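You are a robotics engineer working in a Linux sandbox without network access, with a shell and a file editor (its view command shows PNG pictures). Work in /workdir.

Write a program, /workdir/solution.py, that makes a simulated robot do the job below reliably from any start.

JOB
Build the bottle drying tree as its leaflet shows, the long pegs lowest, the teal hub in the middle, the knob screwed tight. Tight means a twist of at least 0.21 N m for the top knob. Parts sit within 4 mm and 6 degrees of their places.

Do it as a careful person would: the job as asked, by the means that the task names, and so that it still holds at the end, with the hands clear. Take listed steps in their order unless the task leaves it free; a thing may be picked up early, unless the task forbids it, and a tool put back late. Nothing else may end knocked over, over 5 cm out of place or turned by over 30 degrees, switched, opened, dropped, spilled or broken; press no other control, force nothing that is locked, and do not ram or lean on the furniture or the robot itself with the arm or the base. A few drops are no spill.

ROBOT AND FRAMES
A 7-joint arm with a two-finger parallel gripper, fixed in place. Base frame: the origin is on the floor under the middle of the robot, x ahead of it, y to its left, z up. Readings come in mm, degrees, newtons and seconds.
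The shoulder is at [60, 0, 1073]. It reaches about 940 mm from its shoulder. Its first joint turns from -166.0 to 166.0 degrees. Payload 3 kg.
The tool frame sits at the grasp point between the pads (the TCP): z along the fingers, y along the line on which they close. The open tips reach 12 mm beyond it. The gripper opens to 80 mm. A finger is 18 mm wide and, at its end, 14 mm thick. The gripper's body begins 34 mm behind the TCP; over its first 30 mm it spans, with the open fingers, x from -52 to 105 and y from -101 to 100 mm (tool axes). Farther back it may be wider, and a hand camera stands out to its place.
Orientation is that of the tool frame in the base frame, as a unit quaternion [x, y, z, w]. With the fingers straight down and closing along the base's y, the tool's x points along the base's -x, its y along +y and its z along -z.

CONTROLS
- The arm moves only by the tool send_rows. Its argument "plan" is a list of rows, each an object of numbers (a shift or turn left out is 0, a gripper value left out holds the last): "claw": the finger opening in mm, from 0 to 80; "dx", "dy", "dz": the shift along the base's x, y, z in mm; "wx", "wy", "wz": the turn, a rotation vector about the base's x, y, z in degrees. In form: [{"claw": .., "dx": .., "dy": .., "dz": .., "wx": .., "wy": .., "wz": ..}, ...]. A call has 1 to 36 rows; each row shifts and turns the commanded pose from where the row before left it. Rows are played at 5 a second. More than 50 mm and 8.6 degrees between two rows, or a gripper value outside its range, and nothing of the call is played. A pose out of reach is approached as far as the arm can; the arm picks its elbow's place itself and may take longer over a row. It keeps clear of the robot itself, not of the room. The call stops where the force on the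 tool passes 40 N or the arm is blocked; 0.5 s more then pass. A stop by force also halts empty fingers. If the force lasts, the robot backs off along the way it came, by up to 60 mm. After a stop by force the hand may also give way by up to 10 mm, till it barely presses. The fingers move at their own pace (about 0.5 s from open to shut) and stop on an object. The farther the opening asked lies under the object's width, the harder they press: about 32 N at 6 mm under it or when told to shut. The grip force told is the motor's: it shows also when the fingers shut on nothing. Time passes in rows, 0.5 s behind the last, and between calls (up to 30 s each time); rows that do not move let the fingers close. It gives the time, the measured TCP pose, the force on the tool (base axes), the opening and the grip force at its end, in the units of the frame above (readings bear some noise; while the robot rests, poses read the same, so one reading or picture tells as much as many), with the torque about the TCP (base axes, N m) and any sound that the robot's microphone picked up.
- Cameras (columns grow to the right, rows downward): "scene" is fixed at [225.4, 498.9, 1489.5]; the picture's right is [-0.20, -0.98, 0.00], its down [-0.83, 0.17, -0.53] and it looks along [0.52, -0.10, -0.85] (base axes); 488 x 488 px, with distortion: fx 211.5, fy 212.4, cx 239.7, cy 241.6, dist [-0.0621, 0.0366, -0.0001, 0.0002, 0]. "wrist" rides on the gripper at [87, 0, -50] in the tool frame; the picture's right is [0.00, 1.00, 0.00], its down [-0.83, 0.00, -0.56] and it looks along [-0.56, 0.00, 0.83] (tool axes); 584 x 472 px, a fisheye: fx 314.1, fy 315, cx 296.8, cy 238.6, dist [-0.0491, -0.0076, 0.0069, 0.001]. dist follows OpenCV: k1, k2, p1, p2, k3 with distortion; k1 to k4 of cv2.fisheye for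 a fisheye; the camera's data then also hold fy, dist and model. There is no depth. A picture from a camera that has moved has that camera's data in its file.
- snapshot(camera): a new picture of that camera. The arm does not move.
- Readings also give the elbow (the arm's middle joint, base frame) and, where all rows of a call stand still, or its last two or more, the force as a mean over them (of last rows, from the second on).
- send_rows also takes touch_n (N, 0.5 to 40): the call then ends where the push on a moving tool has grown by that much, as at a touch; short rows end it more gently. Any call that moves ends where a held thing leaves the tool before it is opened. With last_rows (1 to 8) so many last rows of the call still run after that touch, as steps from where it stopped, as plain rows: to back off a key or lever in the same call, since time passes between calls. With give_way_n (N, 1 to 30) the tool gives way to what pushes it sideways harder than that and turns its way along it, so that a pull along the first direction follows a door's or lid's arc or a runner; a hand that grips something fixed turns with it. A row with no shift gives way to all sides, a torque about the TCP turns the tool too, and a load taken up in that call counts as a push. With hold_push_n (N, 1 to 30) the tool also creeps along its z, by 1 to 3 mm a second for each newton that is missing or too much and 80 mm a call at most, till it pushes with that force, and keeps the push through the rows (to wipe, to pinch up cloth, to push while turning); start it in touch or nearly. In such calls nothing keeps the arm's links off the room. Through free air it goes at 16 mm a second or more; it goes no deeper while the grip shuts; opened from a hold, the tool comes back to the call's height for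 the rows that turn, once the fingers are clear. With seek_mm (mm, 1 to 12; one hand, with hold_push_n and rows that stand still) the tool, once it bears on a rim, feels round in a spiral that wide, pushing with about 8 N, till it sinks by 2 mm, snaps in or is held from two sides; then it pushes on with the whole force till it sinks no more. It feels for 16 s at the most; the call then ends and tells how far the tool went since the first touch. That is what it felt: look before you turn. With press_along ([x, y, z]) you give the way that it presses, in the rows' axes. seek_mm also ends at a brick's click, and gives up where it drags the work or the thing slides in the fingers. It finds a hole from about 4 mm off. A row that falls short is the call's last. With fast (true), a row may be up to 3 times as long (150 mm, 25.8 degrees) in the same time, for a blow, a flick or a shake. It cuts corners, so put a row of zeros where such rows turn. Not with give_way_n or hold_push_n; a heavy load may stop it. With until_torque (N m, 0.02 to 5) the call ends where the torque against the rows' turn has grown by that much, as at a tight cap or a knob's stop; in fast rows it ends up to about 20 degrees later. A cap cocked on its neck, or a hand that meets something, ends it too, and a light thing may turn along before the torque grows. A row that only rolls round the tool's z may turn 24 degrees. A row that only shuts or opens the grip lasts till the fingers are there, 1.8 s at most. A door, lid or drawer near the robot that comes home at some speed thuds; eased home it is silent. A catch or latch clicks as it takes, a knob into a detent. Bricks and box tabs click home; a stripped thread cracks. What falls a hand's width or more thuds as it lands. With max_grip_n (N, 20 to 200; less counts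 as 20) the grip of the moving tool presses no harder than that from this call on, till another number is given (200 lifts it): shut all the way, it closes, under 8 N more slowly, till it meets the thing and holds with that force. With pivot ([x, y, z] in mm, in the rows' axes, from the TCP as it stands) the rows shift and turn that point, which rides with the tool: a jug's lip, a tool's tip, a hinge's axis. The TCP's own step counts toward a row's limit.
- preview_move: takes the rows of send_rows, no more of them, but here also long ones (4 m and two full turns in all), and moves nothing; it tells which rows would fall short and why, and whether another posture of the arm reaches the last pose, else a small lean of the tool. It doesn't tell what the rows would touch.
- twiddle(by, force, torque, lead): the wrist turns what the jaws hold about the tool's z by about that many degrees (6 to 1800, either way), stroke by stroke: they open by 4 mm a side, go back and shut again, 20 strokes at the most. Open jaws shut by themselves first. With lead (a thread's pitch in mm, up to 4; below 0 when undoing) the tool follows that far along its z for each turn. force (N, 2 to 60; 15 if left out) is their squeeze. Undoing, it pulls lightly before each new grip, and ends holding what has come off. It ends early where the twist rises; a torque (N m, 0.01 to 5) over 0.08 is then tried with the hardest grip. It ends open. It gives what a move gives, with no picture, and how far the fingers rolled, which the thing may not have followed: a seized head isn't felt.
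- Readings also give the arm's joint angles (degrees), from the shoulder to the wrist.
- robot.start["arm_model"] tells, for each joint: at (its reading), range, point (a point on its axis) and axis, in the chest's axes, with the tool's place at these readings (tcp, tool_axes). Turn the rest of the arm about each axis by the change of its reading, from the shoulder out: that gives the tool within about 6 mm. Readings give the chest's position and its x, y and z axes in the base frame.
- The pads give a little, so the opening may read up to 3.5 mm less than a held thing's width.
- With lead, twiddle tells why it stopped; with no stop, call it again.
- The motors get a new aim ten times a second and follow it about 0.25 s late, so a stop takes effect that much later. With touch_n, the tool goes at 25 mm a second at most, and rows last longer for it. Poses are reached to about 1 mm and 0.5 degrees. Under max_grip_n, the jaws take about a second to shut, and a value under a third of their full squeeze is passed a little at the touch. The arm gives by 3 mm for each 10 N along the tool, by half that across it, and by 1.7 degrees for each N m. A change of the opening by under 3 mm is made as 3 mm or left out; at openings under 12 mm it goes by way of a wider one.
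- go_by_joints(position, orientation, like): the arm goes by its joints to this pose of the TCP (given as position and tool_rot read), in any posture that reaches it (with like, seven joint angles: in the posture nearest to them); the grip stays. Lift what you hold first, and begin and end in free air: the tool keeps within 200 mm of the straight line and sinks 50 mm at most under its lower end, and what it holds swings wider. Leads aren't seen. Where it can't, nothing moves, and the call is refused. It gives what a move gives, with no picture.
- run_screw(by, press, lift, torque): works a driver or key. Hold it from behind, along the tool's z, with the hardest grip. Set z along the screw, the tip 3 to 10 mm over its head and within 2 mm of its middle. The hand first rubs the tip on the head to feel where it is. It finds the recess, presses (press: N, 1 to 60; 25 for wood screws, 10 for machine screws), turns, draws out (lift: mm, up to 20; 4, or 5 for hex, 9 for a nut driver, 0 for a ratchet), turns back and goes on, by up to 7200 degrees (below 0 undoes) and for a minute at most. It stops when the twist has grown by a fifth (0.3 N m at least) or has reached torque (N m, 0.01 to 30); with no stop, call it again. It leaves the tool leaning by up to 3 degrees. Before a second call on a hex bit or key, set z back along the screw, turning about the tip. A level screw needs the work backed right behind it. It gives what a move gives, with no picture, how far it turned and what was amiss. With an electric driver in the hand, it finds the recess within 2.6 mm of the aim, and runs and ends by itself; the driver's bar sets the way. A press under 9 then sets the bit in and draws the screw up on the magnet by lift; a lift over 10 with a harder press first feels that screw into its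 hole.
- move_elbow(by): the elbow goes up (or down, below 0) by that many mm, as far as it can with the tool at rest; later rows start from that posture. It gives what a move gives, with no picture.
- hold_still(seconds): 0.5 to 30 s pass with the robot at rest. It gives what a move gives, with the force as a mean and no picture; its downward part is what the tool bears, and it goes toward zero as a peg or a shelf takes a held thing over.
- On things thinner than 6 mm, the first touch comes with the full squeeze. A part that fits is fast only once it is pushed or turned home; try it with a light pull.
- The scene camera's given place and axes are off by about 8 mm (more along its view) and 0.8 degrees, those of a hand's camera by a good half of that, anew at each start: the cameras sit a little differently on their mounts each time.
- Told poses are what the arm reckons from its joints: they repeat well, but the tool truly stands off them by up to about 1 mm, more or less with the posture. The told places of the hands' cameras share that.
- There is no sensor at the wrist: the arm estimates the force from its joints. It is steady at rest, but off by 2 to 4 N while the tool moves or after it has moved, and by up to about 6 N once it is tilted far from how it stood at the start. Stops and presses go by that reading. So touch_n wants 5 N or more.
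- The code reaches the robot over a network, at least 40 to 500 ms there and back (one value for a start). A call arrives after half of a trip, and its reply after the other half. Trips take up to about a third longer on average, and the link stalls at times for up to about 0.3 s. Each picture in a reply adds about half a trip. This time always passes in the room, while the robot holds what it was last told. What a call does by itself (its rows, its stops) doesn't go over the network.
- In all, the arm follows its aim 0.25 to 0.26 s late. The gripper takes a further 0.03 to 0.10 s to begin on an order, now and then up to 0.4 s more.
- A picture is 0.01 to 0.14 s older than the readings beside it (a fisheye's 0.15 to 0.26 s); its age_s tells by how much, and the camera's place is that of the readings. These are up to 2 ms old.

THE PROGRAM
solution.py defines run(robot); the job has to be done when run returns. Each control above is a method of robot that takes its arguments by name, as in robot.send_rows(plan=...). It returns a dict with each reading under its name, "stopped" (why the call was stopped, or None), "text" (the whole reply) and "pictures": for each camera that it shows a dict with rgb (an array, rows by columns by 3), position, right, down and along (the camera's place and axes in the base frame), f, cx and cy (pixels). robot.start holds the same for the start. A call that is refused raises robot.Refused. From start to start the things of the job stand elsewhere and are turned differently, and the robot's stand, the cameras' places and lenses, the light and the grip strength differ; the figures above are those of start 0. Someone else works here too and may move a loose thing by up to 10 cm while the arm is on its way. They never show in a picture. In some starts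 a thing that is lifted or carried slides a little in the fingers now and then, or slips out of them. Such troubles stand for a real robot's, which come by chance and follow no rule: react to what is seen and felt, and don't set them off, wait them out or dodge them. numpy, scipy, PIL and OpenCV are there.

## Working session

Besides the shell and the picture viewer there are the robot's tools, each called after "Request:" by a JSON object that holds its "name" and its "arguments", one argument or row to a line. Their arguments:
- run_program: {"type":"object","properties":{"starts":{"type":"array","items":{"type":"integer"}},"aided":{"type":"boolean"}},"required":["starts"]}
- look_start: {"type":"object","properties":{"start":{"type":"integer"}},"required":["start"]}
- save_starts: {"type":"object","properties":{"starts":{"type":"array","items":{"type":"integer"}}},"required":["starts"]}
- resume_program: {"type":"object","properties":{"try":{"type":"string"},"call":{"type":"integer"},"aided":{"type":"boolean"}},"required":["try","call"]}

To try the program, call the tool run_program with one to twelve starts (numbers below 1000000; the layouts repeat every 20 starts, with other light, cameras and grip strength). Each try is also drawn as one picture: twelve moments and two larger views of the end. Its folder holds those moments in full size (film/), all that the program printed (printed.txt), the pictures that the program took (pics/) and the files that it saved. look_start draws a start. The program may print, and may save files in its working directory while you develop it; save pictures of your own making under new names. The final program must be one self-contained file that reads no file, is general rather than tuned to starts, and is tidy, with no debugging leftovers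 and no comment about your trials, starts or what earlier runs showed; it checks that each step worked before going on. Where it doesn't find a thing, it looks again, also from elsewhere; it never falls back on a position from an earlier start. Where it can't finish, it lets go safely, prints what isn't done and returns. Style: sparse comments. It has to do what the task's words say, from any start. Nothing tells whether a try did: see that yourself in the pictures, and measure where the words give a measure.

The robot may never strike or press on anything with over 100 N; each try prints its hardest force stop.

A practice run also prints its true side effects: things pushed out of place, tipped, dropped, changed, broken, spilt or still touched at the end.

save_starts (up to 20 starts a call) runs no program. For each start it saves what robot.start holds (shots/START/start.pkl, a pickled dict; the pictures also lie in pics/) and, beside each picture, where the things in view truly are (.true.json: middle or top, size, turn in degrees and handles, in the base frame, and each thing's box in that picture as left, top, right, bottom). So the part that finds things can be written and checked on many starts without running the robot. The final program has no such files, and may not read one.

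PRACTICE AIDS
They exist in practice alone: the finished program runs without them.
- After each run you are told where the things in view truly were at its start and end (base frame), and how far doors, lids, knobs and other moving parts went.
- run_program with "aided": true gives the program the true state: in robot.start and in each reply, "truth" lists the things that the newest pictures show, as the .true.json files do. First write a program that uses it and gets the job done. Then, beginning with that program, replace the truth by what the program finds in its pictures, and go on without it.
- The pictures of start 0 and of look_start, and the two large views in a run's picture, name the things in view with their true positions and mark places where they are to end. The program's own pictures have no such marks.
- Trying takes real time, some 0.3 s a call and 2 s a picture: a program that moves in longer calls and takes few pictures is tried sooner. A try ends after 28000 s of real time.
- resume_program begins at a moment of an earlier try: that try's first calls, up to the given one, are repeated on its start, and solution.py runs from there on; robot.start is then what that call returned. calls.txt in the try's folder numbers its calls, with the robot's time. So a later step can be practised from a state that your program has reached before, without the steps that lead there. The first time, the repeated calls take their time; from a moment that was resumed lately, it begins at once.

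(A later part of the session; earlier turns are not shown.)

```bash
cd /workdir && cat src/a_base.py src/b_shapes.py src/c_vision.py
```

```text
"""Builds the bottle drying tree: hubs onto the post, pegs into their sockets, the knob screwed tight.

Lengths are mm and angles degrees. Poses are 4 x 4 matrices; a part's origin is the middle of its foot
and its z runs along its axis.
"""
from contextlib import contextmanager, suppress
from itertools import product

import cv2
import numpy as np
from numpy.linalg import inv as inverse
from scipy.spatial.distance import cdist
from scipy.spatial.transform import Rotation

X, Y, Z = np.eye(3)

BENCH = 762.0
HUB_RADIUS, HUB_HEIGHT, BORE = 18.0, 52.0, 7.5
SOCKET_LEAN, SOCKET_DEPTH, SOCKET_OUTER, SOCKET_INNER = 35.0, 24.0, 9.5, 7.3
SOCKET_MOUTH = np.array([39.25, 0.0, 31.0])
PEG_RADIUS, CAP_RADIUS, CAP_LENGTH = 6.0, 6.5, 14.0
KNOB_RADIUS, KNOB_HEIGHT, THREAD_LEAD = 15.0, 22.0, 1.25
DISH_RADIUS, DISH_HEIGHT, COLLAR, POST, POST_HEIGHT, STUD_TOP = 90.0, 20.0, 22.0, 7.0, 173.0, 190.0
RACK_HEIGHT = 25.0
LENGTH = {"white": HUB_HEIGHT, "teal": HUB_HEIGHT, "long": 125.0, "short": 90.0, "knob": KNOB_HEIGHT, "dish": STUD_TOP}
WIDTH = {"white": 2 * HUB_RADIUS, "teal": 2 * HUB_RADIUS, "long": 2 * PEG_RADIUS, "short": 2 * PEG_RADIUS,
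         "knob": 2 * KNOB_RADIUS}
HUBS, PEGS = ("white", "teal"), ("long", "short")
NAME = {"white": "white hub", "teal": "teal hub", "long": "long peg", "short": "short peg", "knob": "knob"}
TIERS = ("white", "long"), ("teal", "short"), ("white", "short")


class Trouble(Exception):
    """A step did not work out."""


# ---------------------------------------------------------------- geometry

def unit(v):
    v = np.asarray(v, float)
    return v / (np.linalg.norm(v, axis=-1, keepdims=True) + 1e-12)


def norm(v):
    return np.linalg.norm(v, axis=-1)


def lattice(*axes):
    return np.stack(np.meshgrid(*axes, indexing="ij"), -1).reshape(-1, len(axes)).astype(float)


def turn(vector):
    return Rotation.from_rotvec(np.radians(vector)).as_matrix()


def turn_of(matrix):
    return np.degrees(Rotation.from_matrix(matrix).as_rotvec())


def pose(rot=np.eye(3), at=(0, 0, 0)):
    rot, at = np.asarray(rot, float), np.asarray(at, float)
    out = np.zeros(np.broadcast_shapes(rot.shape[:-2], at.shape[:-1]) + (4, 4))
    out[..., :3, :3], out[..., :3, 3], out[..., 3, 3] = rot, at, 1
    return out


def carry(t, points):
    return points @ np.swapaxes(t[..., :3, :3], -1, -2) + t[..., None, :3, 3]


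def shifted(t, by):
    return pose(t[..., :3, :3], t[..., :3, 3] + by)


def spin(angle):
    return pose(turn(np.multiply.outer(angle, Z)))


def turned_about(point, vector):
    return pose(at=point) @ pose(turn(vector)) @ pose(at=-point)


def angle_between(a, b):
    return np.degrees(np.arccos(np.clip(np.sum(unit(a) * unit(b), -1), -1, 1)))


def heading(v):
    return np.degrees(np.arctan2(v[..., 1], v[..., 0]))


def upright(t, at):
    return shifted(spin(heading(t[:3, 0])), at)


def along(axis, at=(0, 0, 0)):
    axis = unit(axis)
    side = unit(np.cross(Y if abs(axis[1]) < 0.9 else X, axis))
    return pose(np.column_stack([side, np.cross(axis, side), axis]), at)


def fingers_down(yaw, pitch=0.0):
    """The tool's axes with its camera facing the heading yaw and the fingers tipped that way by pitch."""
    return turn(np.multiply.outer(yaw, Z)) @ turn(np.multiply.outer(180 - np.asarray(pitch, float), Y))


def between(a, b, shares):
    shares = np.asarray(shares, float)[:, None]
    rot = turn(shares * turn_of(b[:3, :3] @ a[:3, :3].T)) @ a[:3, :3]
    return pose(rot, a[:3, 3] + shares * (b[:3, 3] - a[:3, 3]))


def apart(a, b):
    return norm(a[:3, 3] - b[:3, 3]), norm(turn_of(a[:3, :3] @ b[:3, :3].T))


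class Kinematics:
    """Joint angles for tool poses, with the elbow kept high."""

    # Balls that cover the forearm, which bulges to one side of the wrist: sideways, toward the elbow, radius.
    FOREARM = np.array([[0, 0, 68], [45, 0, 66], [82, 0, 68], [90, 60, 56], [78, 130, 56], [35, 195, 66], [0, 240, 70]])

    def __init__(self, start):
        model = start["arm_model"]
        chest = pose(np.array(start["chest axes"]).T, start["chest position"])
        self.zero = np.array(model["at"])
        self.low, self.high = np.array(model["range"]).T
        self.points = carry(chest, np.array(model["point"]))
        self.axes = unit(np.array(model["axis"]) @ chest[:3, :3].T)
        self.tool = pose(Rotation.from_quat(start["tool_rot"]).as_matrix(), start["position"])
        self.shoulder = self.points[0]

    def forward(self, q):
        t, points, axes = pose(at=np.zeros((len(q), 3))), [], []
        for i, (point, axis) in enumerate(zip(self.points, self.axes)):
            points.append(carry(t, point[None])[:, 0])
            axes.append(t[:, :3, :3] @ axis)
            rot = turn(np.outer(q[:, i] - self.zero[i], axis))
            t = t @ pose(rot, point - rot @ point)
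        return t @ self.tool, np.stack(points, 1), np.stack(axes, 1)

    def forearm(self, q):
        _, points, axes = self.forward(q)
        return points[:, 5:6] + self.FOREARM[:, :1] * axes[:, 5:6] - self.FOREARM[:, 1:2] * axes[:, 4:5]

    def seed(self, tools):
        wrist = tools[:, :3, 3] - 207 * tools[:, :3, 2] - self.shoulder
        q = np.tile([0.0, 10, 0, 115, 0, 55, 0], (len(tools), 1))
        q[:, 0] = heading(wrist)
        facing = self.forward(q)[0]
        relative = Rotation.from_matrix(np.swapaxes(facing[:, :3, :3], 1, 2) @ tools[:, :3, :3]).as_quat()
        roll = np.degrees(2 * np.arctan2(relative[:, 2], relative[:, 3]))
        middle = (self.low[6] + self.high[6]) / 2
        q[:, 6] = (roll - middle + 180) % 360 - 180 + middle
        return q

    def solve(self, tools, q=None, rounds=22):
        """Joint angles, and how many degrees they keep from a limit or an awkward posture (< 0: no good)."""
        q = self.seed(tools) if q is None else np.array(q, float)
        free = [0, 1, 3, 4, 5, 6]
        for _ in range(rounds):
            now, points, axes = self.forward(q)
            miss = np.c_[tools[:, :3, 3] - now[:, :3, 3],
                         np.radians(turn_of(tools[:, :3, :3] @ np.swapaxes(now[:, :3, :3], 1, 2))) * 300]
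            jac = np.concatenate([np.cross(axes, now[:, None, :3, 3] - points), axes * 300], 2)[:, free]
            step = np.linalg.solve(jac @ np.swapaxes(jac, 1, 2) + 150 * np.eye(6), jac @ miss[..., None])[..., 0]
            step = np.degrees(step)
            q[:, free] += step / np.maximum(1, abs(step).max(1, keepdims=True) / 20)
        spare = np.minimum(q - self.low, self.high - q).min(1)
        spare = np.min([spare - 8, q[:, 3] - 42, q[:, 5] - 16, 115 - abs(q[:, 4])], axis=0)
        return q, np.where(norm(miss) < 3, spare, -90.0)


# ---------------------------------------------------------------- shapes

def ring(centre, axis, radius):
    count = int(np.clip(2.5 * radius, 16, 72))
    around = (np.arange(count)[:, None] + 0.5) * 2 * np.pi / count
    x, y = along(axis)[:3, :2].T
    return centre + radius * (np.cos(around) * x + np.sin(around) * y), np.cos(around) * y - np.sin(around) * x


def line(a, b, step=2.5):
    count = int(np.clip(norm(b - a) / step, 3, 36))
    return a + np.outer(np.linspace(0, 1, count + 2)[1:-1], b - a), np.tile(unit(b - a), (count, 1))


def corners(half, z):
    return np.array([[half, half, z], [-half, half, z], [-half, -half, z], [half, -half, z]])


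def square(half, z):
    points = corners(half, z)
    return [line(points[i - 1], points[i], 2) for i in range(4)]


def joined(curves):
    return tuple(np.concatenate(column) for column in zip(*curves))


def socket_pose(kind, number):
    """Where a peg sits when it is home in that socket, in the hub's frame."""
    lean = turn(SOCKET_LEAN * Y)
    return spin(90.0 * number + 45 * (kind == "teal")) @ pose(lean, SOCKET_MOUTH - SOCKET_DEPTH * lean[:, 2])


class Shape:
    """A part's sharp edges, its round bodies (rods: two ends, two radii) and balls that cover it."""

    def __init__(self, edges, rods, solids=(), balls=None):
        self.edges, self.rods = joined(edges), rods
        self.solids = [(a, b, min(radii)) for a, b, *radii in rods] + list(solids)
        self.balls = self.beads(self.solids) if balls is None else balls
        rims = [ring(end, b - a, r)[0] for a, b, *radii in rods for end, r in zip((a, b), radii)]
        self.hull = np.vstack([0 * Z] + rims)

    @staticmethod
    def beads(solids):
        return np.array([[*at, r] for a, b, r in solids if norm(b - a) > 0.7 * r for inset in [0.5 * r * unit(b - a)]
                         for at in np.linspace(a + inset, b - inset, int(norm(b - a) / r) + 1)])

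    def outline(self, eye):
        curves = [self.edges]
        for a, b, at_a, at_b in self.rods:
            axis = unit(b - a)
            height = (eye - a) @ axis
            out = eye - a - axis * height
            near = (at_a + (at_b - at_a) * height / norm(b - a)) / norm(out)
            for side in (1, -1) if abs(near) < 1 else ():
                way = near * unit(out) + side * np.sqrt(1 - near ** 2) * np.cross(axis, unit(out))
                curves.append(line(a + at_a * way, b + at_b * way))
        return joined(curves)


def turned_shape(profile):
    """A round part from its (radius, height) profile."""
    rods = [(z0 * Z, z1 * Z, r0, r1) for (r0, z0), (r1, z1) in zip(profile, profile[1:]) if z1 > z0]
    return Shape([ring(z * Z, Z, r) for r, z in profile], rods)


def hub_shape(kind):
    edges = [ring(HUB_HEIGHT * Z, Z, HUB_RADIUS), *square(BORE, HUB_HEIGHT)]
    rods = [(0 * Z, HUB_HEIGHT * Z, HUB_RADIUS, HUB_RADIUS)]
    for number in range(4):
        _, _, axis, foot = socket_pose(kind, number)[:3].T
        mouth = foot + SOCKET_DEPTH * axis
        edges += [ring(mouth, axis, SOCKET_OUTER), ring(mouth, axis, SOCKET_INNER)]
        rods.append((foot, mouth, SOCKET_OUTER, SOCKET_OUTER))
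    return Shape(edges, rods)


def peg_shape(kind):
    top = LENGTH[kind]
    return turned_shape([(PEG_RADIUS - 1.5, 0), (PEG_RADIUS, 2), (PEG_RADIUS, top - CAP_LENGTH),
                         (CAP_RADIUS, top - CAP_LENGTH), (CAP_RADIUS, top - 4), (3.8, top)])


def knob_shape():
    shape = turned_shape([(KNOB_RADIUS, 2.8), (KNOB_RADIUS + 0.7, 14), (12.8, KNOB_HEIGHT - 2)])
    shape.edges = joined([ring(2.8 * Z, Z, KNOB_RADIUS), ring(2.8 * Z, Z, 4.5), ring((KNOB_HEIGHT - 2) * Z, Z, 12.8)])
    shape.balls = np.array([[0, 0, KNOB_HEIGHT / 2, KNOB_RADIUS + 1]])
    return shape


def dish_shape():
    edges = [ring(DISH_HEIGHT * Z, Z, DISH_RADIUS), ring(DISH_HEIGHT * Z, Z, DISH_RADIUS - 5),
             ring(COLLAR * Z, Z, 18.5), ring(STUD_TOP * Z, Z, 3), *square(POST, POST_HEIGHT),
             *square(4.5, POST_HEIGHT + 3), *map(line, corners(POST, COLLAR), corners(POST, POST_HEIGHT))]
    stud = ((POST_HEIGHT + 3) * Z, (STUD_TOP - 1) * Z, 4.0, 4.0)
    rim = ring(10 * Z, Z, DISH_RADIUS - 9)[0][::2]
    balls = np.r_[np.c_[rim, np.full(len(rim), 11)], Shape.beads([(0 * Z, POST_HEIGHT * Z, 10.0), stud[:3]])]
    return Shape(edges, [stud], [(0 * Z, POST_HEIGHT * Z, POST)], balls)


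SHAPES = {"dish": dish_shape(), "knob": knob_shape(),
          **{kind: hub_shape(kind) for kind in HUBS}, **{kind: peg_shape(kind) for kind in PEGS}}


def hand_boxes(opening):
    """Fingers (the first four), body, side box, camera and its strut as [low corner, high corner] in tool axes."""
    half = opening / 2
    fingers = [[[-9, half, -10], [9, half + 14, 12]], [[-10, half + 2, -34], [10, half + 26, -10]]]
    mirrored = [[[a[0], -b[1], a[2]], [b[0], -a[1], b[2]]] for a, b in fingers]
    body = [[[-22, -101, -60], [22, 101, -34]], [[-32, -101, -110], [32, 101, -60]], [[-53, -24, -90], [-22, 24, -42]]]
    camera = [[[76, -20, -86], [114, 20, -42]], [[32, -9, -102], [90, 9, -60]]]
    return np.array(fingers + mirrored + body + camera, float)


class Part:
    """A thing at a pose; sunk is how much of its foot is hidden in a hole."""

    def __init__(self, kind, place, sunk=0.0, shape=None):
        self.kind, self.pose, self.sunk, self.shape = kind, place, sunk, shape or SHAPES[kind]

    def placed(self, place):
        return Part(self.kind, place, self.sunk, self.shape)

    @property
    def at(self):
        return self.pose[:3, 3]

    @property
    def axis(self):
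        return self.pose[:3, 2]

    @property
    def top(self):
        return self.at + LENGTH[self.kind] * self.axis

    @property
    def middle(self):
        return (self.at + self.top) / 2

    @property
    def tilt(self):
        return angle_between(self.axis, Z)

    @property
    def lowest(self):
        return carry(self.pose, self.shape.hull)[..., 2].min(-1)

    @property
    def fallen(self):
        return bool(self.tilt > 8 or abs(self.at[2] - BENCH) > 3)

    def balls(self):
        return np.c_[carry(self.pose, self.shape.balls[:, :3]), self.shape.balls[:, 3]]

    def covers(self, points, eye, margin):
        """Which of the points lie behind this part, grown by the margin, as seen from the eye."""
        back = inverse(self.pose)
        points, eye = carry(back, points), carry(back, eye[None])[0]
        ray, hidden = eye - points, np.zeros(len(points), bool)
        for a, b, radius in self.shape.solids:
            axis = unit(b - a)
            height, climb = (points - a) @ axis, ray @ axis + 1e-9
            start, run = points - a - np.outer(height, axis), ray - np.outer(climb, axis)
            size, mid = np.sum(run * run, 1) + 1e-9, -np.sum(start * run, 1)
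            root = np.sqrt(np.maximum(mid ** 2 - size * (np.sum(start * start, 1) - (radius + margin) ** 2), 0))
            ends = np.sort([(-margin - height) / climb, (norm(b - a) + margin - height) / climb], axis=0)
            enter = np.maximum(np.maximum((mid - root) / size, ends[0]), 0)
            hidden |= np.minimum(np.minimum((mid + root) / size, ends[1]), 1) > enter
        return hidden


def seated_peg(level, hub, number):
    """A peg as it rests in its socket, sagging a little."""
    sag = turned_about(SOCKET_DEPTH * Z, 3 * Y)
    return Part(TIERS[level][1], hub.pose @ socket_pose(hub.kind, number) @ sag, SOCKET_DEPTH)


def assembly(base, parts):
    """The base and the parts on it as one rigid thing."""
    edges, rods, solids = [], [], []
    for part in [base, *parts]:
        place = inverse(base.pose) @ part.pose
        edges.append((carry(place, part.shape.edges[0]), part.shape.edges[1] @ place[:3, :3].T))
        rods += [(*carry(place, np.array(rod[:2])), *rod[2:]) for rod in part.shape.rods]
        solids += [(*carry(place, np.array(solid[:2])), solid[2]) for solid in part.shape.solids[len(part.shape.rods):]]
    return Part(base.kind, base.pose, shape=Shape(edges, rods, solids))


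# ---------------------------------------------------------------- pictures

MOUNT = pose(Rotation.from_euler("ZXY", [90, -34.2, 0], degrees=True).as_matrix(), [86.3, 0, -51.1])


def sample(image, pixels):
    flat = pixels.reshape(-1, 2).astype(np.float32)
    grid = np.resize(flat, (len(flat) // 1000 + 1, 1000, 2))
    values = cv2.remap(image, grid, None, cv2.INTER_LINEAR, borderMode=cv2.BORDER_REPLICATE)
    return values.reshape(-1, *image.shape[2:])[:len(flat)].reshape(*pixels.shape[:-1], *image.shape[2:])


def edge_field(image, floor):
    """Edge directions as doubled angles; the length runs from 0 (flat) to 1 (a clear edge)."""
    gx, gy = (cv2.Scharr(image, cv2.CV_32F, *order, scale=1 / 32) for order in ((1, 0), (0, 1)))
    power = np.sum(gx * gx + gy * gy, -1, keepdims=True)
    return np.stack([np.sum(gx * gx - gy * gy, -1), np.sum(2 * gx * gy, -1)], -1) / (power + floor ** 2)


class View:
    """A picture of the wrist camera. The mount (camera in the tool frame) is shared by all views."""

    def __init__(self, picture, position, opening, mount):
        axes = Rotation.from_matrix(np.column_stack([picture[k] for k in ("right", "down", "along")])).as_matrix()
        self.tool, self.mount = pose(axes @ MOUNT[:3, :3].T, position), mount
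        self.focal, self.centre = np.array([picture["f"], picture["fy"]]), np.array([picture["cx"], picture["cy"]])
        self.lens = np.r_[np.array(picture["dist"])[3::-1], 1]
        self.boxes = hand_boxes(opening + 3)[:5]
        self.image = cv2.GaussianBlur(np.asarray(picture["rgb"], np.float32), (0, 0), 0.7)
        self.logs = np.log(self.image + 25)
        self.size = np.array(self.image.shape[1::-1])
        self.grain = max(np.percentile(norm(np.diff(self.logs[40:300, 100:-100], axis=1)), 35), 0.004)
        self.fields = {0: edge_field(self.logs, 2 * self.grain)}

    @property
    def camera(self):
        return self.tool @ self.mount

    @property
    def eye(self):
        return self.camera[:3, 3]

    def project(self, points):
        local = (points - self.eye) @ self.camera[:3, :3]
        off = norm(local[..., :2])[..., None] + 1e-9
        angle = np.minimum(np.arctan2(off, local[..., 2:]), 1.5)
        return self.centre + self.focal * local[..., :2] / off * angle * np.polyval(self.lens, angle ** 2)

    def sees(self, points, others=()):
        pixels = self.project(points)
        seen = np.all((pixels > 4) & (pixels < self.size - 5), -1) & (norm(pixels - self.centre) < 322)
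        eye = self.mount[:3, 3]
        ray = carry(inverse(self.tool), points) - eye + 1e-9
        for box in self.boxes:
            low, high = (box[0] - eye) / ray, (box[1] - eye) / ray
            enter, leave = np.minimum(low, high).max(1), np.maximum(low, high).min(1)
            seen &= ~((enter < leave) & (leave > 0) & (enter < 0.985))
        for part in others:
            seen &= ~part.covers(points, self.eye, 1.0)
        return seen

    def mask(self, balls):
        """A picture that is 0 where the balls show and 1 elsewhere."""
        mask = np.ones(self.image.shape[:2], np.float32)
        sizes = 1.15 * self.focal[0] * (balls[:, 3] + 3) / norm(balls[:, :3] - self.eye)
        for pixel, size in zip(self.project(balls[:, :3]).astype(int).tolist(), sizes):
            cv2.circle(mask, pixel, int(size), 0, -1)
        return mask

    def outline(self, part, others=()):
        points, tangents = part.shape.outline(carry(inverse(part.pose), self.eye[None])[0])
        bare = points[:, 2] >= part.sunk - 0.01
        points, tangents = carry(part.pose, points), tangents @ part.pose[:3, :3].T
        seen = bare & self.sees(points, others) & ~part.covers(points, self.eye, -0.3)
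        return points[seen], tangents[seen]

    def trace(self, points, tangents):
        pixels = self.project(points)
        return pixels, unit(self.project(points + 0.1 * tangents) - pixels)[..., ::-1] * [1, -1]

    def match(self, points, tangents, blur=0):
        """For each point of an outline: near 1 where the picture has an edge that runs the same way."""
        pixels, normal = self.trace(points, tangents)
        if blur not in self.fields:
            self.fields[blur] = cv2.GaussianBlur(self.fields[0], (0, 0), blur)
        field = sample(self.fields[blur], pixels)
        x, y = np.moveaxis(normal, -1, 0)
        return field[..., 0] * (x * x - y * y) + field[..., 1] * 2 * x * y

    def nearest_edges(self, points, tangents, reach):
        """The way across each outline point, how far (pixels) the edge lies that way, and a weight."""
        pixels, normal = self.trace(points, tangents)
        steps = np.arange(-reach - 1, reach + 1.01, 0.5)
        across = pixels[:, None] + normal[:, None] * steps[:, None]
        sideways = normal[:, None, ::-1] * [1, -1]
        profile = np.mean([sample(self.image, across + k * sideways) for k in (-1.2, 0, 1.2)], axis=0)
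        slope = norm((profile[:, 2:] - profile[:, :-2]) / (profile.mean(1, keepdims=True) + 25))
        left, mid, right, steps = slope[:, :-2], slope[:, 1:-1], slope[:, 2:], steps[2:-2]
        merit = (mid >= left) * (mid > right) * np.sqrt(mid) * np.exp(-0.6 * (steps / reach) ** 2)
        rows, best = np.arange(len(points)), merit.argmax(1)
        left, mid, right = left[rows, best], mid[rows, best], right[rows, best]
        offset = steps[best] + 0.25 * np.clip((left - right) / np.minimum(left - 2 * mid + right, -1e-9), -2, 2)
        return normal, offset, np.clip((mid / self.grain - 1) / 3, 0, 1) * (merit[rows, best] > 0)

    def tint(self, points):
        """Log ratios red to green and blue to green."""
        colour = np.log(sample(self.image, self.project(points)) + 6)
        return colour[..., [0, 2]] - colour[..., [1]]


def support(part, views, others=()):
    """How well the pictures bear out the part's outline, from 0 to 1."""
    marks = np.concatenate([view.match(*view.outline(part, others)) for view in views])
    return marks.sum() / max(len(marks), 25)


def nudged(frame, change):
    return frame @ pose(turn(change[3:]), change[:3])


def fit(part, views, slack, reaches, others=(), frame=None, expected=None, mount_slack=None):
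    """The part moved onto the pictures' edges.

    slack says how far it may shift along and turn about the axes of frame (its own, if none is given) from
    the expected pose. With mount_slack the camera's mount is corrected as well.
    """
    expected = part.pose if expected is None else expected
    frame = expected if frame is None else frame
    inner, mount = inverse(frame) @ expected, views[0].mount.copy()
    offset = inverse(frame) @ part.pose @ inverse(inner)
    change = np.r_[offset[:3, 3], turn_of(offset[:3, :3]), np.zeros(6)]
    prior = np.diag(1 / np.r_[slack, mount_slack or [1e-4] * 6] ** 2)
    for reach in reaches:
        moved = nudged(frame, change[:6])
        part, rows = part.placed(moved @ inner), []
        for view in views:
            points, tangents = view.outline(part, others)
            if len(points) < 5:
                continue
            normal, miss, weight = view.nearest_edges(points, tangents, reach)
            pixels, camera = view.project(points), view.camera[:3, :3]
            pull = np.stack([np.sum((view.project(points + e / 100) - pixels) * normal, 1) for e in (X, Y, Z)], 1) * 100
            rows.append((np.c_[pull @ frame[:3, :3], np.radians(np.cross(points - moved[:3, 3], pull)) @ frame[:3, :3],
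                               -pull @ camera, -np.radians(np.cross(points - view.eye, pull)) @ camera], miss, weight))
        if not rows:
            break
        jac, miss, weight = joined(rows)
        step = np.zeros(12)
        for share in (0.6, 0.4, 0.3, 0.2, 0.2):
            trust = weight / (1 + ((miss - jac @ step) / max(share * reach, 0.4)) ** 2)
            step = np.linalg.solve(prior + jac.T @ (jac * trust[:, None]), jac.T @ (trust * miss) - prior @ change)
        change += step
        if mount_slack:
            views[0].mount[:] = nudged(mount, change[6:])
    return part.placed(nudged(frame, change[:6]) @ inner)
```

```bash
cd /workdir && cat src/d_arm.py src/e_finding.py
```

```text
# ---------------------------------------------------------------- moving

class Room:
    """The things on the bench. origin is where the base first stood; back points from there to the leaflet."""

    def __init__(self):
        self.origin = self.back = self.dish = self.knob = None
        self.loose, self.hubs, self.pegs = [], [], {}
        self.holes, self.planned, self.unseen = [], [], []

    @property
    def tree(self):
        return [part for part in (self.dish, *self.hubs, *self.pegs.values(), self.knob) if part]

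    @property
    def parts(self):
        return self.tree + self.loose + self.planned

    def tier(self, level):
        return [self.hubs[level]] + [peg for (tier, _), peg in self.pegs.items() if tier == level]

    @staticmethod
    def move(parts, place):
        """Moves the parts as one, so that the first of them gets that pose."""
        change = place @ inverse(parts[0].pose)
        for part in parts:
            part.pose = change @ part.pose

    @contextmanager
    def foreseen(self, tiers):
        """For the time being, counts that many tiers as built."""
        for level, (kind, _) in enumerate(TIERS[:tiers]):
            hub = Part(kind, shifted(self.dish.pose, (COLLAR + level * HUB_HEIGHT) * Z))
            self.planned += [hub] + [seated_peg(level, hub, number) for number in range(4)]
        try:
            yield
        finally:
            self.planned = []

    def around(self, part):
        return [other for other in self.parts if other is not part and norm(other.at - part.at) < 190]

    def spot(self, right, back):
        return self.origin + right * np.cross(self.back, Z) + back * self.back

    def height_over(self, points, floor):
        """Distance above the floor level and in front of the leaflet, which leans behind the dish."""
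        if self.origin is None:
            return points[..., 2] - BENCH - STUD_TOP - 20
        offset = points - self.origin
        leaflet = (118 - offset @ self.back) * 0.87 + offset[..., 2] * 0.49
        return np.minimum(offset[..., 2] - floor, leaflet)

    def balls(self, skip=()):
        racks = np.reshape([[*(hole.at + 10 * Z), 26] for hole in self.holes], (-1, 4))
        return np.vstack([racks] + [part.balls() for part in self.parts + self.unseen if part not in skip])

    def clearance(self, tools, forearm, opening, held=None, skip=()):
        """Free room round hand, forearm and the held part (given in tool axes) at each pose; at most 40."""
        boxes, balls = hand_boxes(opening), self.balls(skip)
        tips = np.array([[x, y, z] for box in boxes for x in box[:, 0] for y in box[:, 1] for z in box[:, 2]])
        free = self.height_over(carry(tools, tips), np.repeat([-14] * 4 + [5] * 5, 8)).min(1)
        round_bits = [(carry(tools, np.outer([-135, -175, -215], Z)), np.array([52, 55, 58])),
                      (forearm, Kinematics.FOREARM[:, 2])]
        if held:
            round_bits.append((carry(tools, held.balls()[:, :3]), held.balls()[:, 3]))
        for centres, radii in round_bits:
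            free = np.minimum(free, (self.height_over(centres, 0) - radii).min(1))
            for centre, radius in zip(np.swapaxes(centres, 0, 1), radii):
                free = np.minimum(free, (cdist(centre, balls[:, :3]) - balls[:, 3] - radius).min(1, initial=40))
        near = cdist(tools[:, :3, 3], balls[:, :3]).min(0) < 220
        local = carry(inverse(tools), balls[near, :3]).astype(np.float32)
        for low, high in boxes.astype(np.float32):
            outside = np.maximum(np.maximum(low - local, local - high), 0)
            gaps = np.sqrt(np.einsum("...i,...i", outside, outside)) - balls[near, 3]
            free = np.minimum(free, gaps.min(1, initial=40))
        return free


class Arm:
    def __init__(self, robot, room):
        self.robot, self.room, self.kinematics = robot, room, Kinematics(robot.start)
        self.mount = MOUNT.copy()
        self.held, self.lost_at, self.wary, self.shunned = None, None, False, []
        self.read(robot.start)

    def read(self, reply):
        self.reply = reply
        self.tool = pose(Rotation.from_quat(reply["tool_rot"]).as_matrix(), reply["position"])
        self.gap, self.joints = reply["finger_gap"], np.array(reply["joint angles"])
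        if self.held and self.gap < WIDTH[self.held.kind] - 6:
            kind, self.held, self.lost_at = self.held.kind, None, self.tool[:3, 3]
            raise Trouble(f"the {NAME[kind]} slipped out of the fingers")
        return reply

    def view(self):
        picture = self.robot.snapshot(camera="wrist")["pictures"]["wrist"]
        view = View(picture, self.tool[:3, 3], self.gap, self.mount)
        self.tool = view.tool
        return view

    def rate(self, tools, opening, held=None, skip=(), q=None):
        """Joint angles, spare degrees and clearance for each pose."""
        q, spare = self.kinematics.solve(tools, q)
        free, good = np.full(len(tools), -50.0), spare > 0
        if good.any():
            free[good] = self.room.clearance(tools[good], self.kinematics.forearm(q[good]), opening, held, skip)
        return q, spare, free

    def follow(self, path, claw=None, **options):
        """Plays the poses as rows. Returns why it stopped, or None."""
        before = np.concatenate([self.tool[None], path[:-1]])
        moves = np.c_[path[:, :3, 3] - before[:, :3, 3], turn_of((path @ inverse(before))[:, :3, :3])]
        rows = [dict(zip(("dx", "dy", "dz", "wx", "wy", "wz"), move.tolist())) for move in moves]
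        if claw is not None:
            rows[0]["claw"] = float(claw)
        for first in range(0, len(rows), 36):
            if self.read(self.robot.send_rows(plan=rows[first:first + 36], **options))["stopped"]:
                return self.reply["stopped"]
        return None

    @staticmethod
    def paced(path, step):
        """The way through these poses in rows that start and end gently."""
        cost = np.cumsum([0] + [max(d / step, a / 7, 1e-6) for d, a in map(apart, path, path[1:])])
        count = int(cost[-1]) + 1
        speed = np.minimum(1, np.minimum(np.arange(count + 2) + 1, np.arange(count + 2, 0, -1)) / 2.5)
        marks = np.interp(np.cumsum(speed) / speed.sum() * cost[-1], cost, np.arange(len(path)))
        legs = np.minimum(marks.astype(int), len(path) - 2)
        return np.array([between(path[i], path[i + 1], [m - i])[0] for i, m in zip(legs, marks)] + [path[-1]])

    def move(self, *goals, step=25, claw=None, **options):
        return self.follow(self.paced([self.tool, *goals], step), claw, **options)

    def grip(self, opening, **options):
        self.follow(self.tool[None], opening, **options)

    def route(self, goal, opening):
        """The lowest way to the goal that keeps clear of everything, or else the roomiest."""
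        best, shares, stops = (-np.inf, None), np.linspace(0, 1, 30), np.array([self.tool, goal])
        outward = (stops[:, :3, 3] - (self.room.dish.at if self.room.dish else 0)) * [1, 1, 0]
        outward = unit(outward) * (norm(outward) < 230)[:, None]
        rises = (0, 50, 100, 150, 200, 260, 330)[3 * self.wary:]
        for out, rise, draw_in, straight in product((0, 70), rises, (0, 0.15), (True, False)[not self.held:]):
            bends, heights = shifted(stops, out * outward), stops[:, 2, 3]
            ends = shifted(bends, np.outer(np.maximum(heights.min() + rise - heights, 0), Z)
                           + draw_in * (self.kinematics.shoulder - bends[:, :3, 3]) * [1, 1, 0])
            q = self.kinematics.seed(ends)
            q[0] = self.joints * [1, 1, 0, 1, 1, 1, 1]
            q = self.kinematics.solve(ends, q)[0]
            swing = q[0] + np.outer(shares, q[1] - q[0])
            up, down = (np.concatenate([between(stop, bend, shares[:-1:8]), between(bend, end, shares[:-1:3])])
                        for stop, bend, end in zip(stops, bends, ends))
            across = self.kinematics.forward(swing)[0]
            if straight:
                across[:, :3, 3] = np.linspace(*ends[:, :3, 3], len(shares))
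            path = np.concatenate([up, across, down[::-1]])
            q, spare = self.kinematics.solve(path, np.r_[[q[0]] * len(up), swing, [q[1]] * len(down)], 8)
            free = self.room.clearance(path, self.kinematics.forearm(q), opening, self.held)
            wanted = np.min([free[i] - 1 + 0.15 * norm(path[:, :3, 3] - path[i, :3, 3]) for i in (0, -1)], 0)
            merit = min((free - np.minimum(wanted, 25)).min(), (spare - min(spare[0], spare[-1], 0) + 3).min())
            if merit >= 0:
                return path
            best = max(best, (merit, path), key=lambda pair: pair[0])
        if best[0] < -12:
            raise Trouble("no clear way for the arm")
        return best[1]

    def travel(self, goal, claw=None):
        if abs(self.joints[2]) > 20:
            self.read(self.robot.move_elbow(by=150))
        path = self.route(goal, self.gap if claw is None else max(claw, self.gap))
        stopped = self.follow(self.paced(list(path), 32), claw)
        if not stopped and apart(self.tool, goal)[0] > 2:
            stopped = self.move(goal)
        self.wary = bool(stopped) or max(apart(self.tool, goal)) > 5
        if self.wary:
            raise Trouble("the arm was held up on its way")

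    def look_at(self, target, distance, yaw=0.0, pitch=0.0):
        """A view of the target from about that direction; at yaw 0 the camera faces the back of the bench."""
        wishes = lattice(np.arange(-90, 91, 15), np.arange(-45, 31, 7), (1, 1.2, 1.5))
        rot = fingers_down(heading(self.room.back) + yaw + wishes[:, 0], pitch + 3 + wishes[:, 1])
        tools = pose(rot, target - rot @ self.mount[:3, 3] - distance * wishes[:, 2:] * (rot @ self.mount[:3, 2]))
        _, spare, free = self.rate(tools, 80, self.held)
        cost = abs(wishes[:, 0]) / 2 + abs(wishes[:, 1] + 3) + 50 * wishes[:, 2] + np.maximum(12 - spare, 0)
        cost[(spare < 0) | (free < 20)] = np.inf
        if np.isinf(cost.min()):
            raise Trouble("no place to look from")
        self.travel(tools[cost.argmin()], None if self.held else 80)
        return self.view()


# ---------------------------------------------------------------- finding things

STANDING = [6, 6, 0.4, 0.1, 0.1, 8]


def level_grid(middle, half_size, height, cell):
    steps = np.arange(-half_size, half_size, cell)
    x, y = np.meshgrid(middle[0] + steps, middle[1] + steps)
    return np.dstack([x, y, np.full_like(x, height)])


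def peaks(score, grid, count, spacing):
    score, found = score.copy(), []
    while len(found) < count and score.max() > 0:
        best = np.unravel_index(score.argmax(), score.shape)
        found.append((grid[best], score[best]))
        score[norm(grid - grid[best]) < spacing] = 0
    return found


def seen_on(view, grid):
    coarse = grid[::4, ::4]
    seen = view.sees(coarse.reshape(-1, 3)).reshape(coarse.shape[:2])
    return cv2.resize(seen.astype(np.float32), grid.shape[1::-1], interpolation=cv2.INTER_NEAREST)


def ring_score(views, grid, radius, width):
    """How much each place of a level grid looks like the middle of a circle."""
    cell = norm(grid[0, 1] - grid[0, 0])
    half_size = cell * (int((radius + 3 * width) / cell) + 0.5)
    x, y = np.moveaxis(level_grid((0, 0), half_size, 0, cell), -1, 0)[:2] + cell / 2
    band = np.exp(-0.5 * ((np.hypot(x, y) - radius) / width) ** 2)
    band, double = band / band.sum(), 2 * np.arctan2(y, x)
    total, weight = 0, 0.4
    for view in views:
        seen = seen_on(view, grid) * np.minimum(1, (330 / norm(grid - view.eye)) ** 2)
        field = edge_field(sample(view.logs, view.project(grid)), 2.5 * view.grain) * seen[..., None]
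        total = total + sum(cv2.filter2D(field[..., i], -1, band * f(double)) for i, f in enumerate((np.cos, np.sin)))
        weight = weight + cv2.filter2D(seen, -1, band)
    return total / weight


def best_of(part, places, views, others=(), weights=1.0, blur=1.2):
    """Among poses near the part's own, the one whose outline suits the pictures best, and its score."""
    score, moves = np.zeros(len(places)), places @ inverse(part.pose)
    for view in views:
        points, tangents = view.outline(part, others)
        if len(points):
            score += view.match(carry(moves, points), tangents @ np.swapaxes(moves[:, :3, :3], 1, 2), blur).sum(1)
    score = np.maximum(score, 1) * weights
    return part.placed(places[score.argmax()]), score.max()


def settle(part, views, others=(), yaws=(0,), reach=4):
    """An upright part fitted near where it is thought to be."""
    steps = np.linspace(-reach, reach, 2 * int(reach / 1.5) + 1)
    tries = [best_of(turned, shifted(turned.pose, lattice(steps, steps, [0])), views, others)
             for yaw in yaws for turned in [part.placed(part.pose @ spin(yaw))]]
    return fit(max(tries, key=lambda pair: pair[1])[0], views, STANDING, (4, 3, 2, 2), others)


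def find_dish(view, middle):
    grid = level_grid(middle, 420, BENCH + DISH_HEIGHT, 2)
    for at, score in peaks(ring_score([view], grid, DISH_RADIUS - 2, 2.5), grid, 1, 50):
        if score > 0.28:
            return Part("dish", pose(at=at - DISH_HEIGHT * Z))
    return None


def calibrate(dish, views):
    """Corrects the camera's mount and the dish's pose together, from views all round the post."""
    mount, tools = views[0].mount, np.array([view.tool for view in views])

    def refined(start, place, change, yaw, slack=STANDING, reaches=(5, 4, 3, 3, 2, 2)):
        mount[:] = start @ change
        at = carry(tools @ mount @ inverse(tools @ start), place[None, :3, 3] + POST_HEIGHT / 2 * Z).mean((0, 1))
        found = dish.placed(upright(place @ spin(yaw), at * [1, 1, 0] + BENCH * Z))
        found = fit(found, views, slack, reaches, mount_slack=[6, 6, 6, 0.6, 0.6, 0.6])
        return support(found, views), found, mount.copy()

    def best(results):
        return max(results, key=lambda result: result[0])

    # The fit can catch on a neighbouring edge, so it is begun again from changed mounts while that helps.
    pivot = np.mean([norm(view.eye - dish.at) for view in views]) * Z
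    swings = [turned_about(pivot, angle * axis) for axis in (X, -X, Y, -Y) for angle in (0.4, 0.8, 1.4, 2, 3)]
    shifts = [pose(at=by * axis) for axis in (X, Y, Z, (X + Y) / 1.4, (X - Y) / 1.4) for by in (-12, -6, 6, 12)]
    coarsely = [10, 10, 0.5, 0.02, 0.02, 30], (14, 12, 10, 8, 6, 4, 3, 2)
    quality, dish, start = best(refined(MOUNT, dish.pose, pose(), yaw, *coarsely) for yaw in range(0, 90, 15))
    for _ in range(6):
        result = best([refined(start, dish.pose, change, 0) for change in swings + shifts] +
                      [refined(start, dish.pose, pose(), yaw) for yaw in (-20, -10, 0, 10, 20, 45)])
        gain, (quality, dish, start) = result[0] - quality, result
        if gain < 0.005:
            break
    mount[:] = start
    return dish, quality


def board_tint(views, dish):
    spots = np.vstack([ring(dish.at, Z, radius)[0] for radius in (100, 110, 120, 135, 150)])
    return np.median(np.vstack([view.tint(spots[view.sees(spots)]) for view in views]), 0)


def colour_share(kind, views, points, board, seen):
    """The share of the views in which each point has the colour of that kind of part (a peg's cap)."""
    total = weight = 0
    for view, counts in zip(views, seen):
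        red, blue = np.moveaxis(view.tint(points) - board, -1, 0)
        strength = {"long": blue - 0.5, "short": -blue - 0.25, "white": np.minimum(blue + 0.02, red + 0.55)}
        total = total + counts * np.clip(strength.get(kind, -red - 0.35) / 0.25, 0, 1)
        weight = weight + counts
    return total / np.maximum(weight, 1e-3)


def coloured(part, views, board, others=()):
    """How much of what shows of a part (of a peg: its cap) has the colour it should have."""
    below, radius = {"white": (9, 11), "teal": (9, 11), "knob": (11, 8)}.get(part.kind, (7.5, 4))
    points = np.vstack([ring(part.top - below * part.axis, axis, radius)[0] for axis in (X, Y, Z)])
    seen = [view.sees(points, others) for view in views]
    return colour_share(part.kind, views, points, board, seen).sum() / max(np.any(seen, 0).sum(), 10)


def colour_spots(kind, views, grid, board, count, masks=None):
    """Places of a level grid where the views agree on a patch of that kind's colour and size."""
    seen = [seen_on(view, grid) * np.minimum(330 / norm(grid - view.eye), 1.2) ** 2 for view in views]
    if masks:
        seen = [counts * sample(mask, view.project(grid)) for counts, mask, view in zip(seen, masks, views)]
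    share = (colour_share(kind, views, grid, board, seen) ** 2).astype(np.float32)
    if masks:
        share *= 1 - 0.55 ** sum(counts > 0.2 for counts in seen)
    size = {"white": 24, "teal": 24, "knob": KNOB_RADIUS}.get(kind, CAP_RADIUS) / norm(grid[0, 1] - grid[0, 0])
    patches = cv2.GaussianBlur(share, (0, 0), size / 2) - cv2.GaussianBlur(share, (0, 0), 1.5 * size)
    return peaks(patches, grid, count, 20)


def is_there(part, views, board, others=()):
    """Glare can bleach a peg's cap, so a clear outline makes up for a weak colour."""
    outline, colour = support(part, views, others), coloured(part, views, board, others)
    if part.kind in PEGS:
        return outline > 0.22 and colour > (0.15 if outline > 0.45 else 0.45)
    return outline > 0.38 and colour > 0.45


def refit(part, views, others):
    """The part fitted close to where it is thought to stand, lie or sit."""
    if not part.fallen:
        return settle(part, views, others, (-6, 0, 6) if part.kind in HUBS else (0,), 6)
    if part.kind in PEGS:
        return fit(part, views, [1, 1, 3, 2, 2, 0.01], (6, 4, 3, 2, 2), others)
    return fit(part, views, [0.7, 0.7, 2, 0.3, 0.3, 2.5 if part.kind in HUBS else 0.01], (5, 4, 3, 2, 2), others)


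def find_standing(kind, views, room, board):
    """Upright parts of a kind that stand apart from those the room knows, the clearest first."""
    height = LENGTH[kind] - {"knob": 8, "long": 6, "short": 6}.get(kind, 0)
    grid = level_grid(room.spot(0, -50), 460, BENCH + height, 2)
    if kind in HUBS:
        spots = peaks(ring_score(views, grid, HUB_RADIUS, 1.5), grid, 8, 20)
    else:
        spots = colour_spots(kind, views, grid, board, 14)
    found = []
    for top, score in spots:
        part = Part(kind, pose(at=top - height * Z), RACK_HEIGHT * (kind in PEGS))
        taken = np.vstack([other.balls() for other in room.parts + found])
        crowded = (norm(taken[:, :3] - top) - taken[:, 3]).min() < (6 if kind in PEGS else 12)
        near = sorted((view for view in views if view.sees(top[None])[0]), key=lambda view: norm(view.eye - top))[:3]
        if score < (0.25 if kind in HUBS else 0.42) or crowded or not near or room.height_over(part.at, -99) < 0:
            continue
        part = settle(part, near, yaws=range(0, 90, 8) if kind in HUBS else (0,))
        if is_there(part, near, board):
            found.append(part)
    return found


def stray_spots(kind, views, room, board, grids, likely):
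    """Where the kind's colour shows and no known thing accounts for it; clear spots near the likely place first."""
    balls = np.vstack([part.balls() for part in room.parts])
    if kind == "white":
        balls = np.vstack([balls, [[*at, 25] for radius in (25, 60) for at in ring(room.dish.at, Z, radius)[0][::4]]])
    masks, found = [view.mask(balls) for view in views], []
    spots = [spot for grid in grids for spot in colour_spots(kind, views, grid, board, 12, masks)]
    for at, score in sorted(spots, key=lambda spot: norm((spot[0] - likely)[:2]) / 1200 - spot[1]):
        if score > 0.15 and (at - room.origin) @ room.back < 150 and all(norm(at - other) > 45 for other in found):
            found.append(at)
    return found


def lying_ways(kind):
    """The ways in which a fallen part may be turned."""
    tilts = (0, 64, 127, 180) if kind in HUBS else range(15, 180, 15) if kind in PEGS else range(0, 181, 15)
    step = 7.5 if kind in HUBS else 15
    return [turn(yaw * Z) @ turn(tilt * Y) @ turn(45 * (kind == "white") * Z) for tilt in tilts
            for yaw in np.arange(0, 360 if tilt % 180 else 90 if kind in HUBS else 1, step)]


def find_fallen(kind, mark, views, board, others):
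    """The part in any pose, with its colour's middle near the mark, or None."""
    anchor = (LENGTH[kind] - CAP_LENGTH / 2 if kind in PEGS else LENGTH[kind] / 2) * Z
    if kind in PEGS:
        steps = np.arange(-7.5, 8, 2.5)
        changes = pose(turn(lattice(steps, steps, [0])))
    else:
        steps = np.arange(-3, 4) * (4 if kind in HUBS else 1.5)
        changes = pose(at=lattice(steps, steps, steps[1:-1]))
    tries = []
    for rot in lying_ways(kind):
        frame = pose(rot, mark)
        part = Part(kind, frame @ pose(at=-anchor))
        tries.append(best_of(part, frame @ changes @ pose(at=-anchor), views, blur=2.5))
    results, steps = [], np.arange(-3, 3.1, 1.5)
    for part, _ in sorted(tries, key=lambda pair: -pair[1])[:8]:
        part = best_of(part, shifted(part.pose, lattice(steps, steps, steps)), views, others)[0]
        part = fit(part, views, [4, 4, 4, 6, 6, 6], (6, 5, 4, 3, 2, 2), others, frame=part.pose @ pose(at=anchor))
        results.append((support(part, views, others), part))
    part = max(results, key=lambda result: result[0])[1]
    if part.tilt < 6:
        part = part.placed(upright(part.pose, part.at))
    elif kind not in HUBS:
        part = part.placed(pose(turn(heading(part.axis) * Z) @ turn(part.tilt * Y), part.at))
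    plausible = part.lowest > BENCH - 17 and coloured(part, views, board, others) > 0.45
    return part if plausible and is_there(part, views, board, others) else None


def cap_score(kind, places, view, board):
    """For each pose of a peg: near 1 where the cap's colour begins at its neck."""
    neck = LENGTH[kind] - CAP_LENGTH
    toward = unit(carry(inverse(places), view.eye[None])[..., 0, :] * [1, 1, 0])[..., None, :]
    points = np.outer(neck + np.array([2, 4, 6, -2.5, -5, -8]), Z) + PEG_RADIUS * toward
    share = colour_share(kind, [view], carry(places, points), board, [1.0])
    return share[..., :3].mean(-1) - share[..., 3:].mean(-1)


def find_in_hand(held, view, board, may_swing):
    """The held part (in tool axes) where the picture shows it now, or None."""
    part, results = held.placed(view.tool @ held.pose), []
    far, wide = (40, 9) if held.kind in PEGS else (16, 7.5) if held.kind in HUBS else (10, 4.5)
    down, across, swing = lattice(np.arange(-6, far, 1.5), np.arange(-wide, wide + 1, 1.5), np.arange(-18, 19, 2)).T
    slid = pose(at=np.outer(-down, held.axis) + np.outer(across, np.cross(Y, held.axis)))
    places = view.tool @ pose(turn(np.outer(swing, Y))) @ slid @ held.pose
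    weights = np.exp(-(across / 14) ** 2 - (swing / 40) ** 2)
    if held.kind in PEGS:
        weights *= 0.5 + np.maximum(cap_score(held.kind, places, view, board), 0)
    # Most often a part has stayed put or slid; a swing is hard to tell from an edge behind the part's foot.
    has_slid = best_of(part, places[swing == 0], [view], weights=weights[swing == 0])[0]
    has_swung = best_of(part, places, [view], weights=weights)[0]
    guesses = ((part, [0.7, 0.5, 0.7, 0.4, 0.4, 0.4], 0), (has_slid, [3, 0.7, 3, 0.4, 0.4, 0.4], 0.1),
               (has_swung, [3, 0.7, 3, 0.5, 3, 2], 0.08 if may_swing else 0.25))
    for start, slack, doubt in guesses:
        found = fit(start, [view], slack, (4, 3, 2, 2), frame=view.tool)
        colour = cap_score(held.kind, found.pose, view, board) if held.kind in PEGS else coloured(found, [view], board)
        results.append((support(found, [view]) + 0.2 * colour - doubt, found))
    quality, found = max(results, key=lambda result: result[0])
    return found.placed(inverse(view.tool) @ found.pose) if quality > 0.3 else None
```

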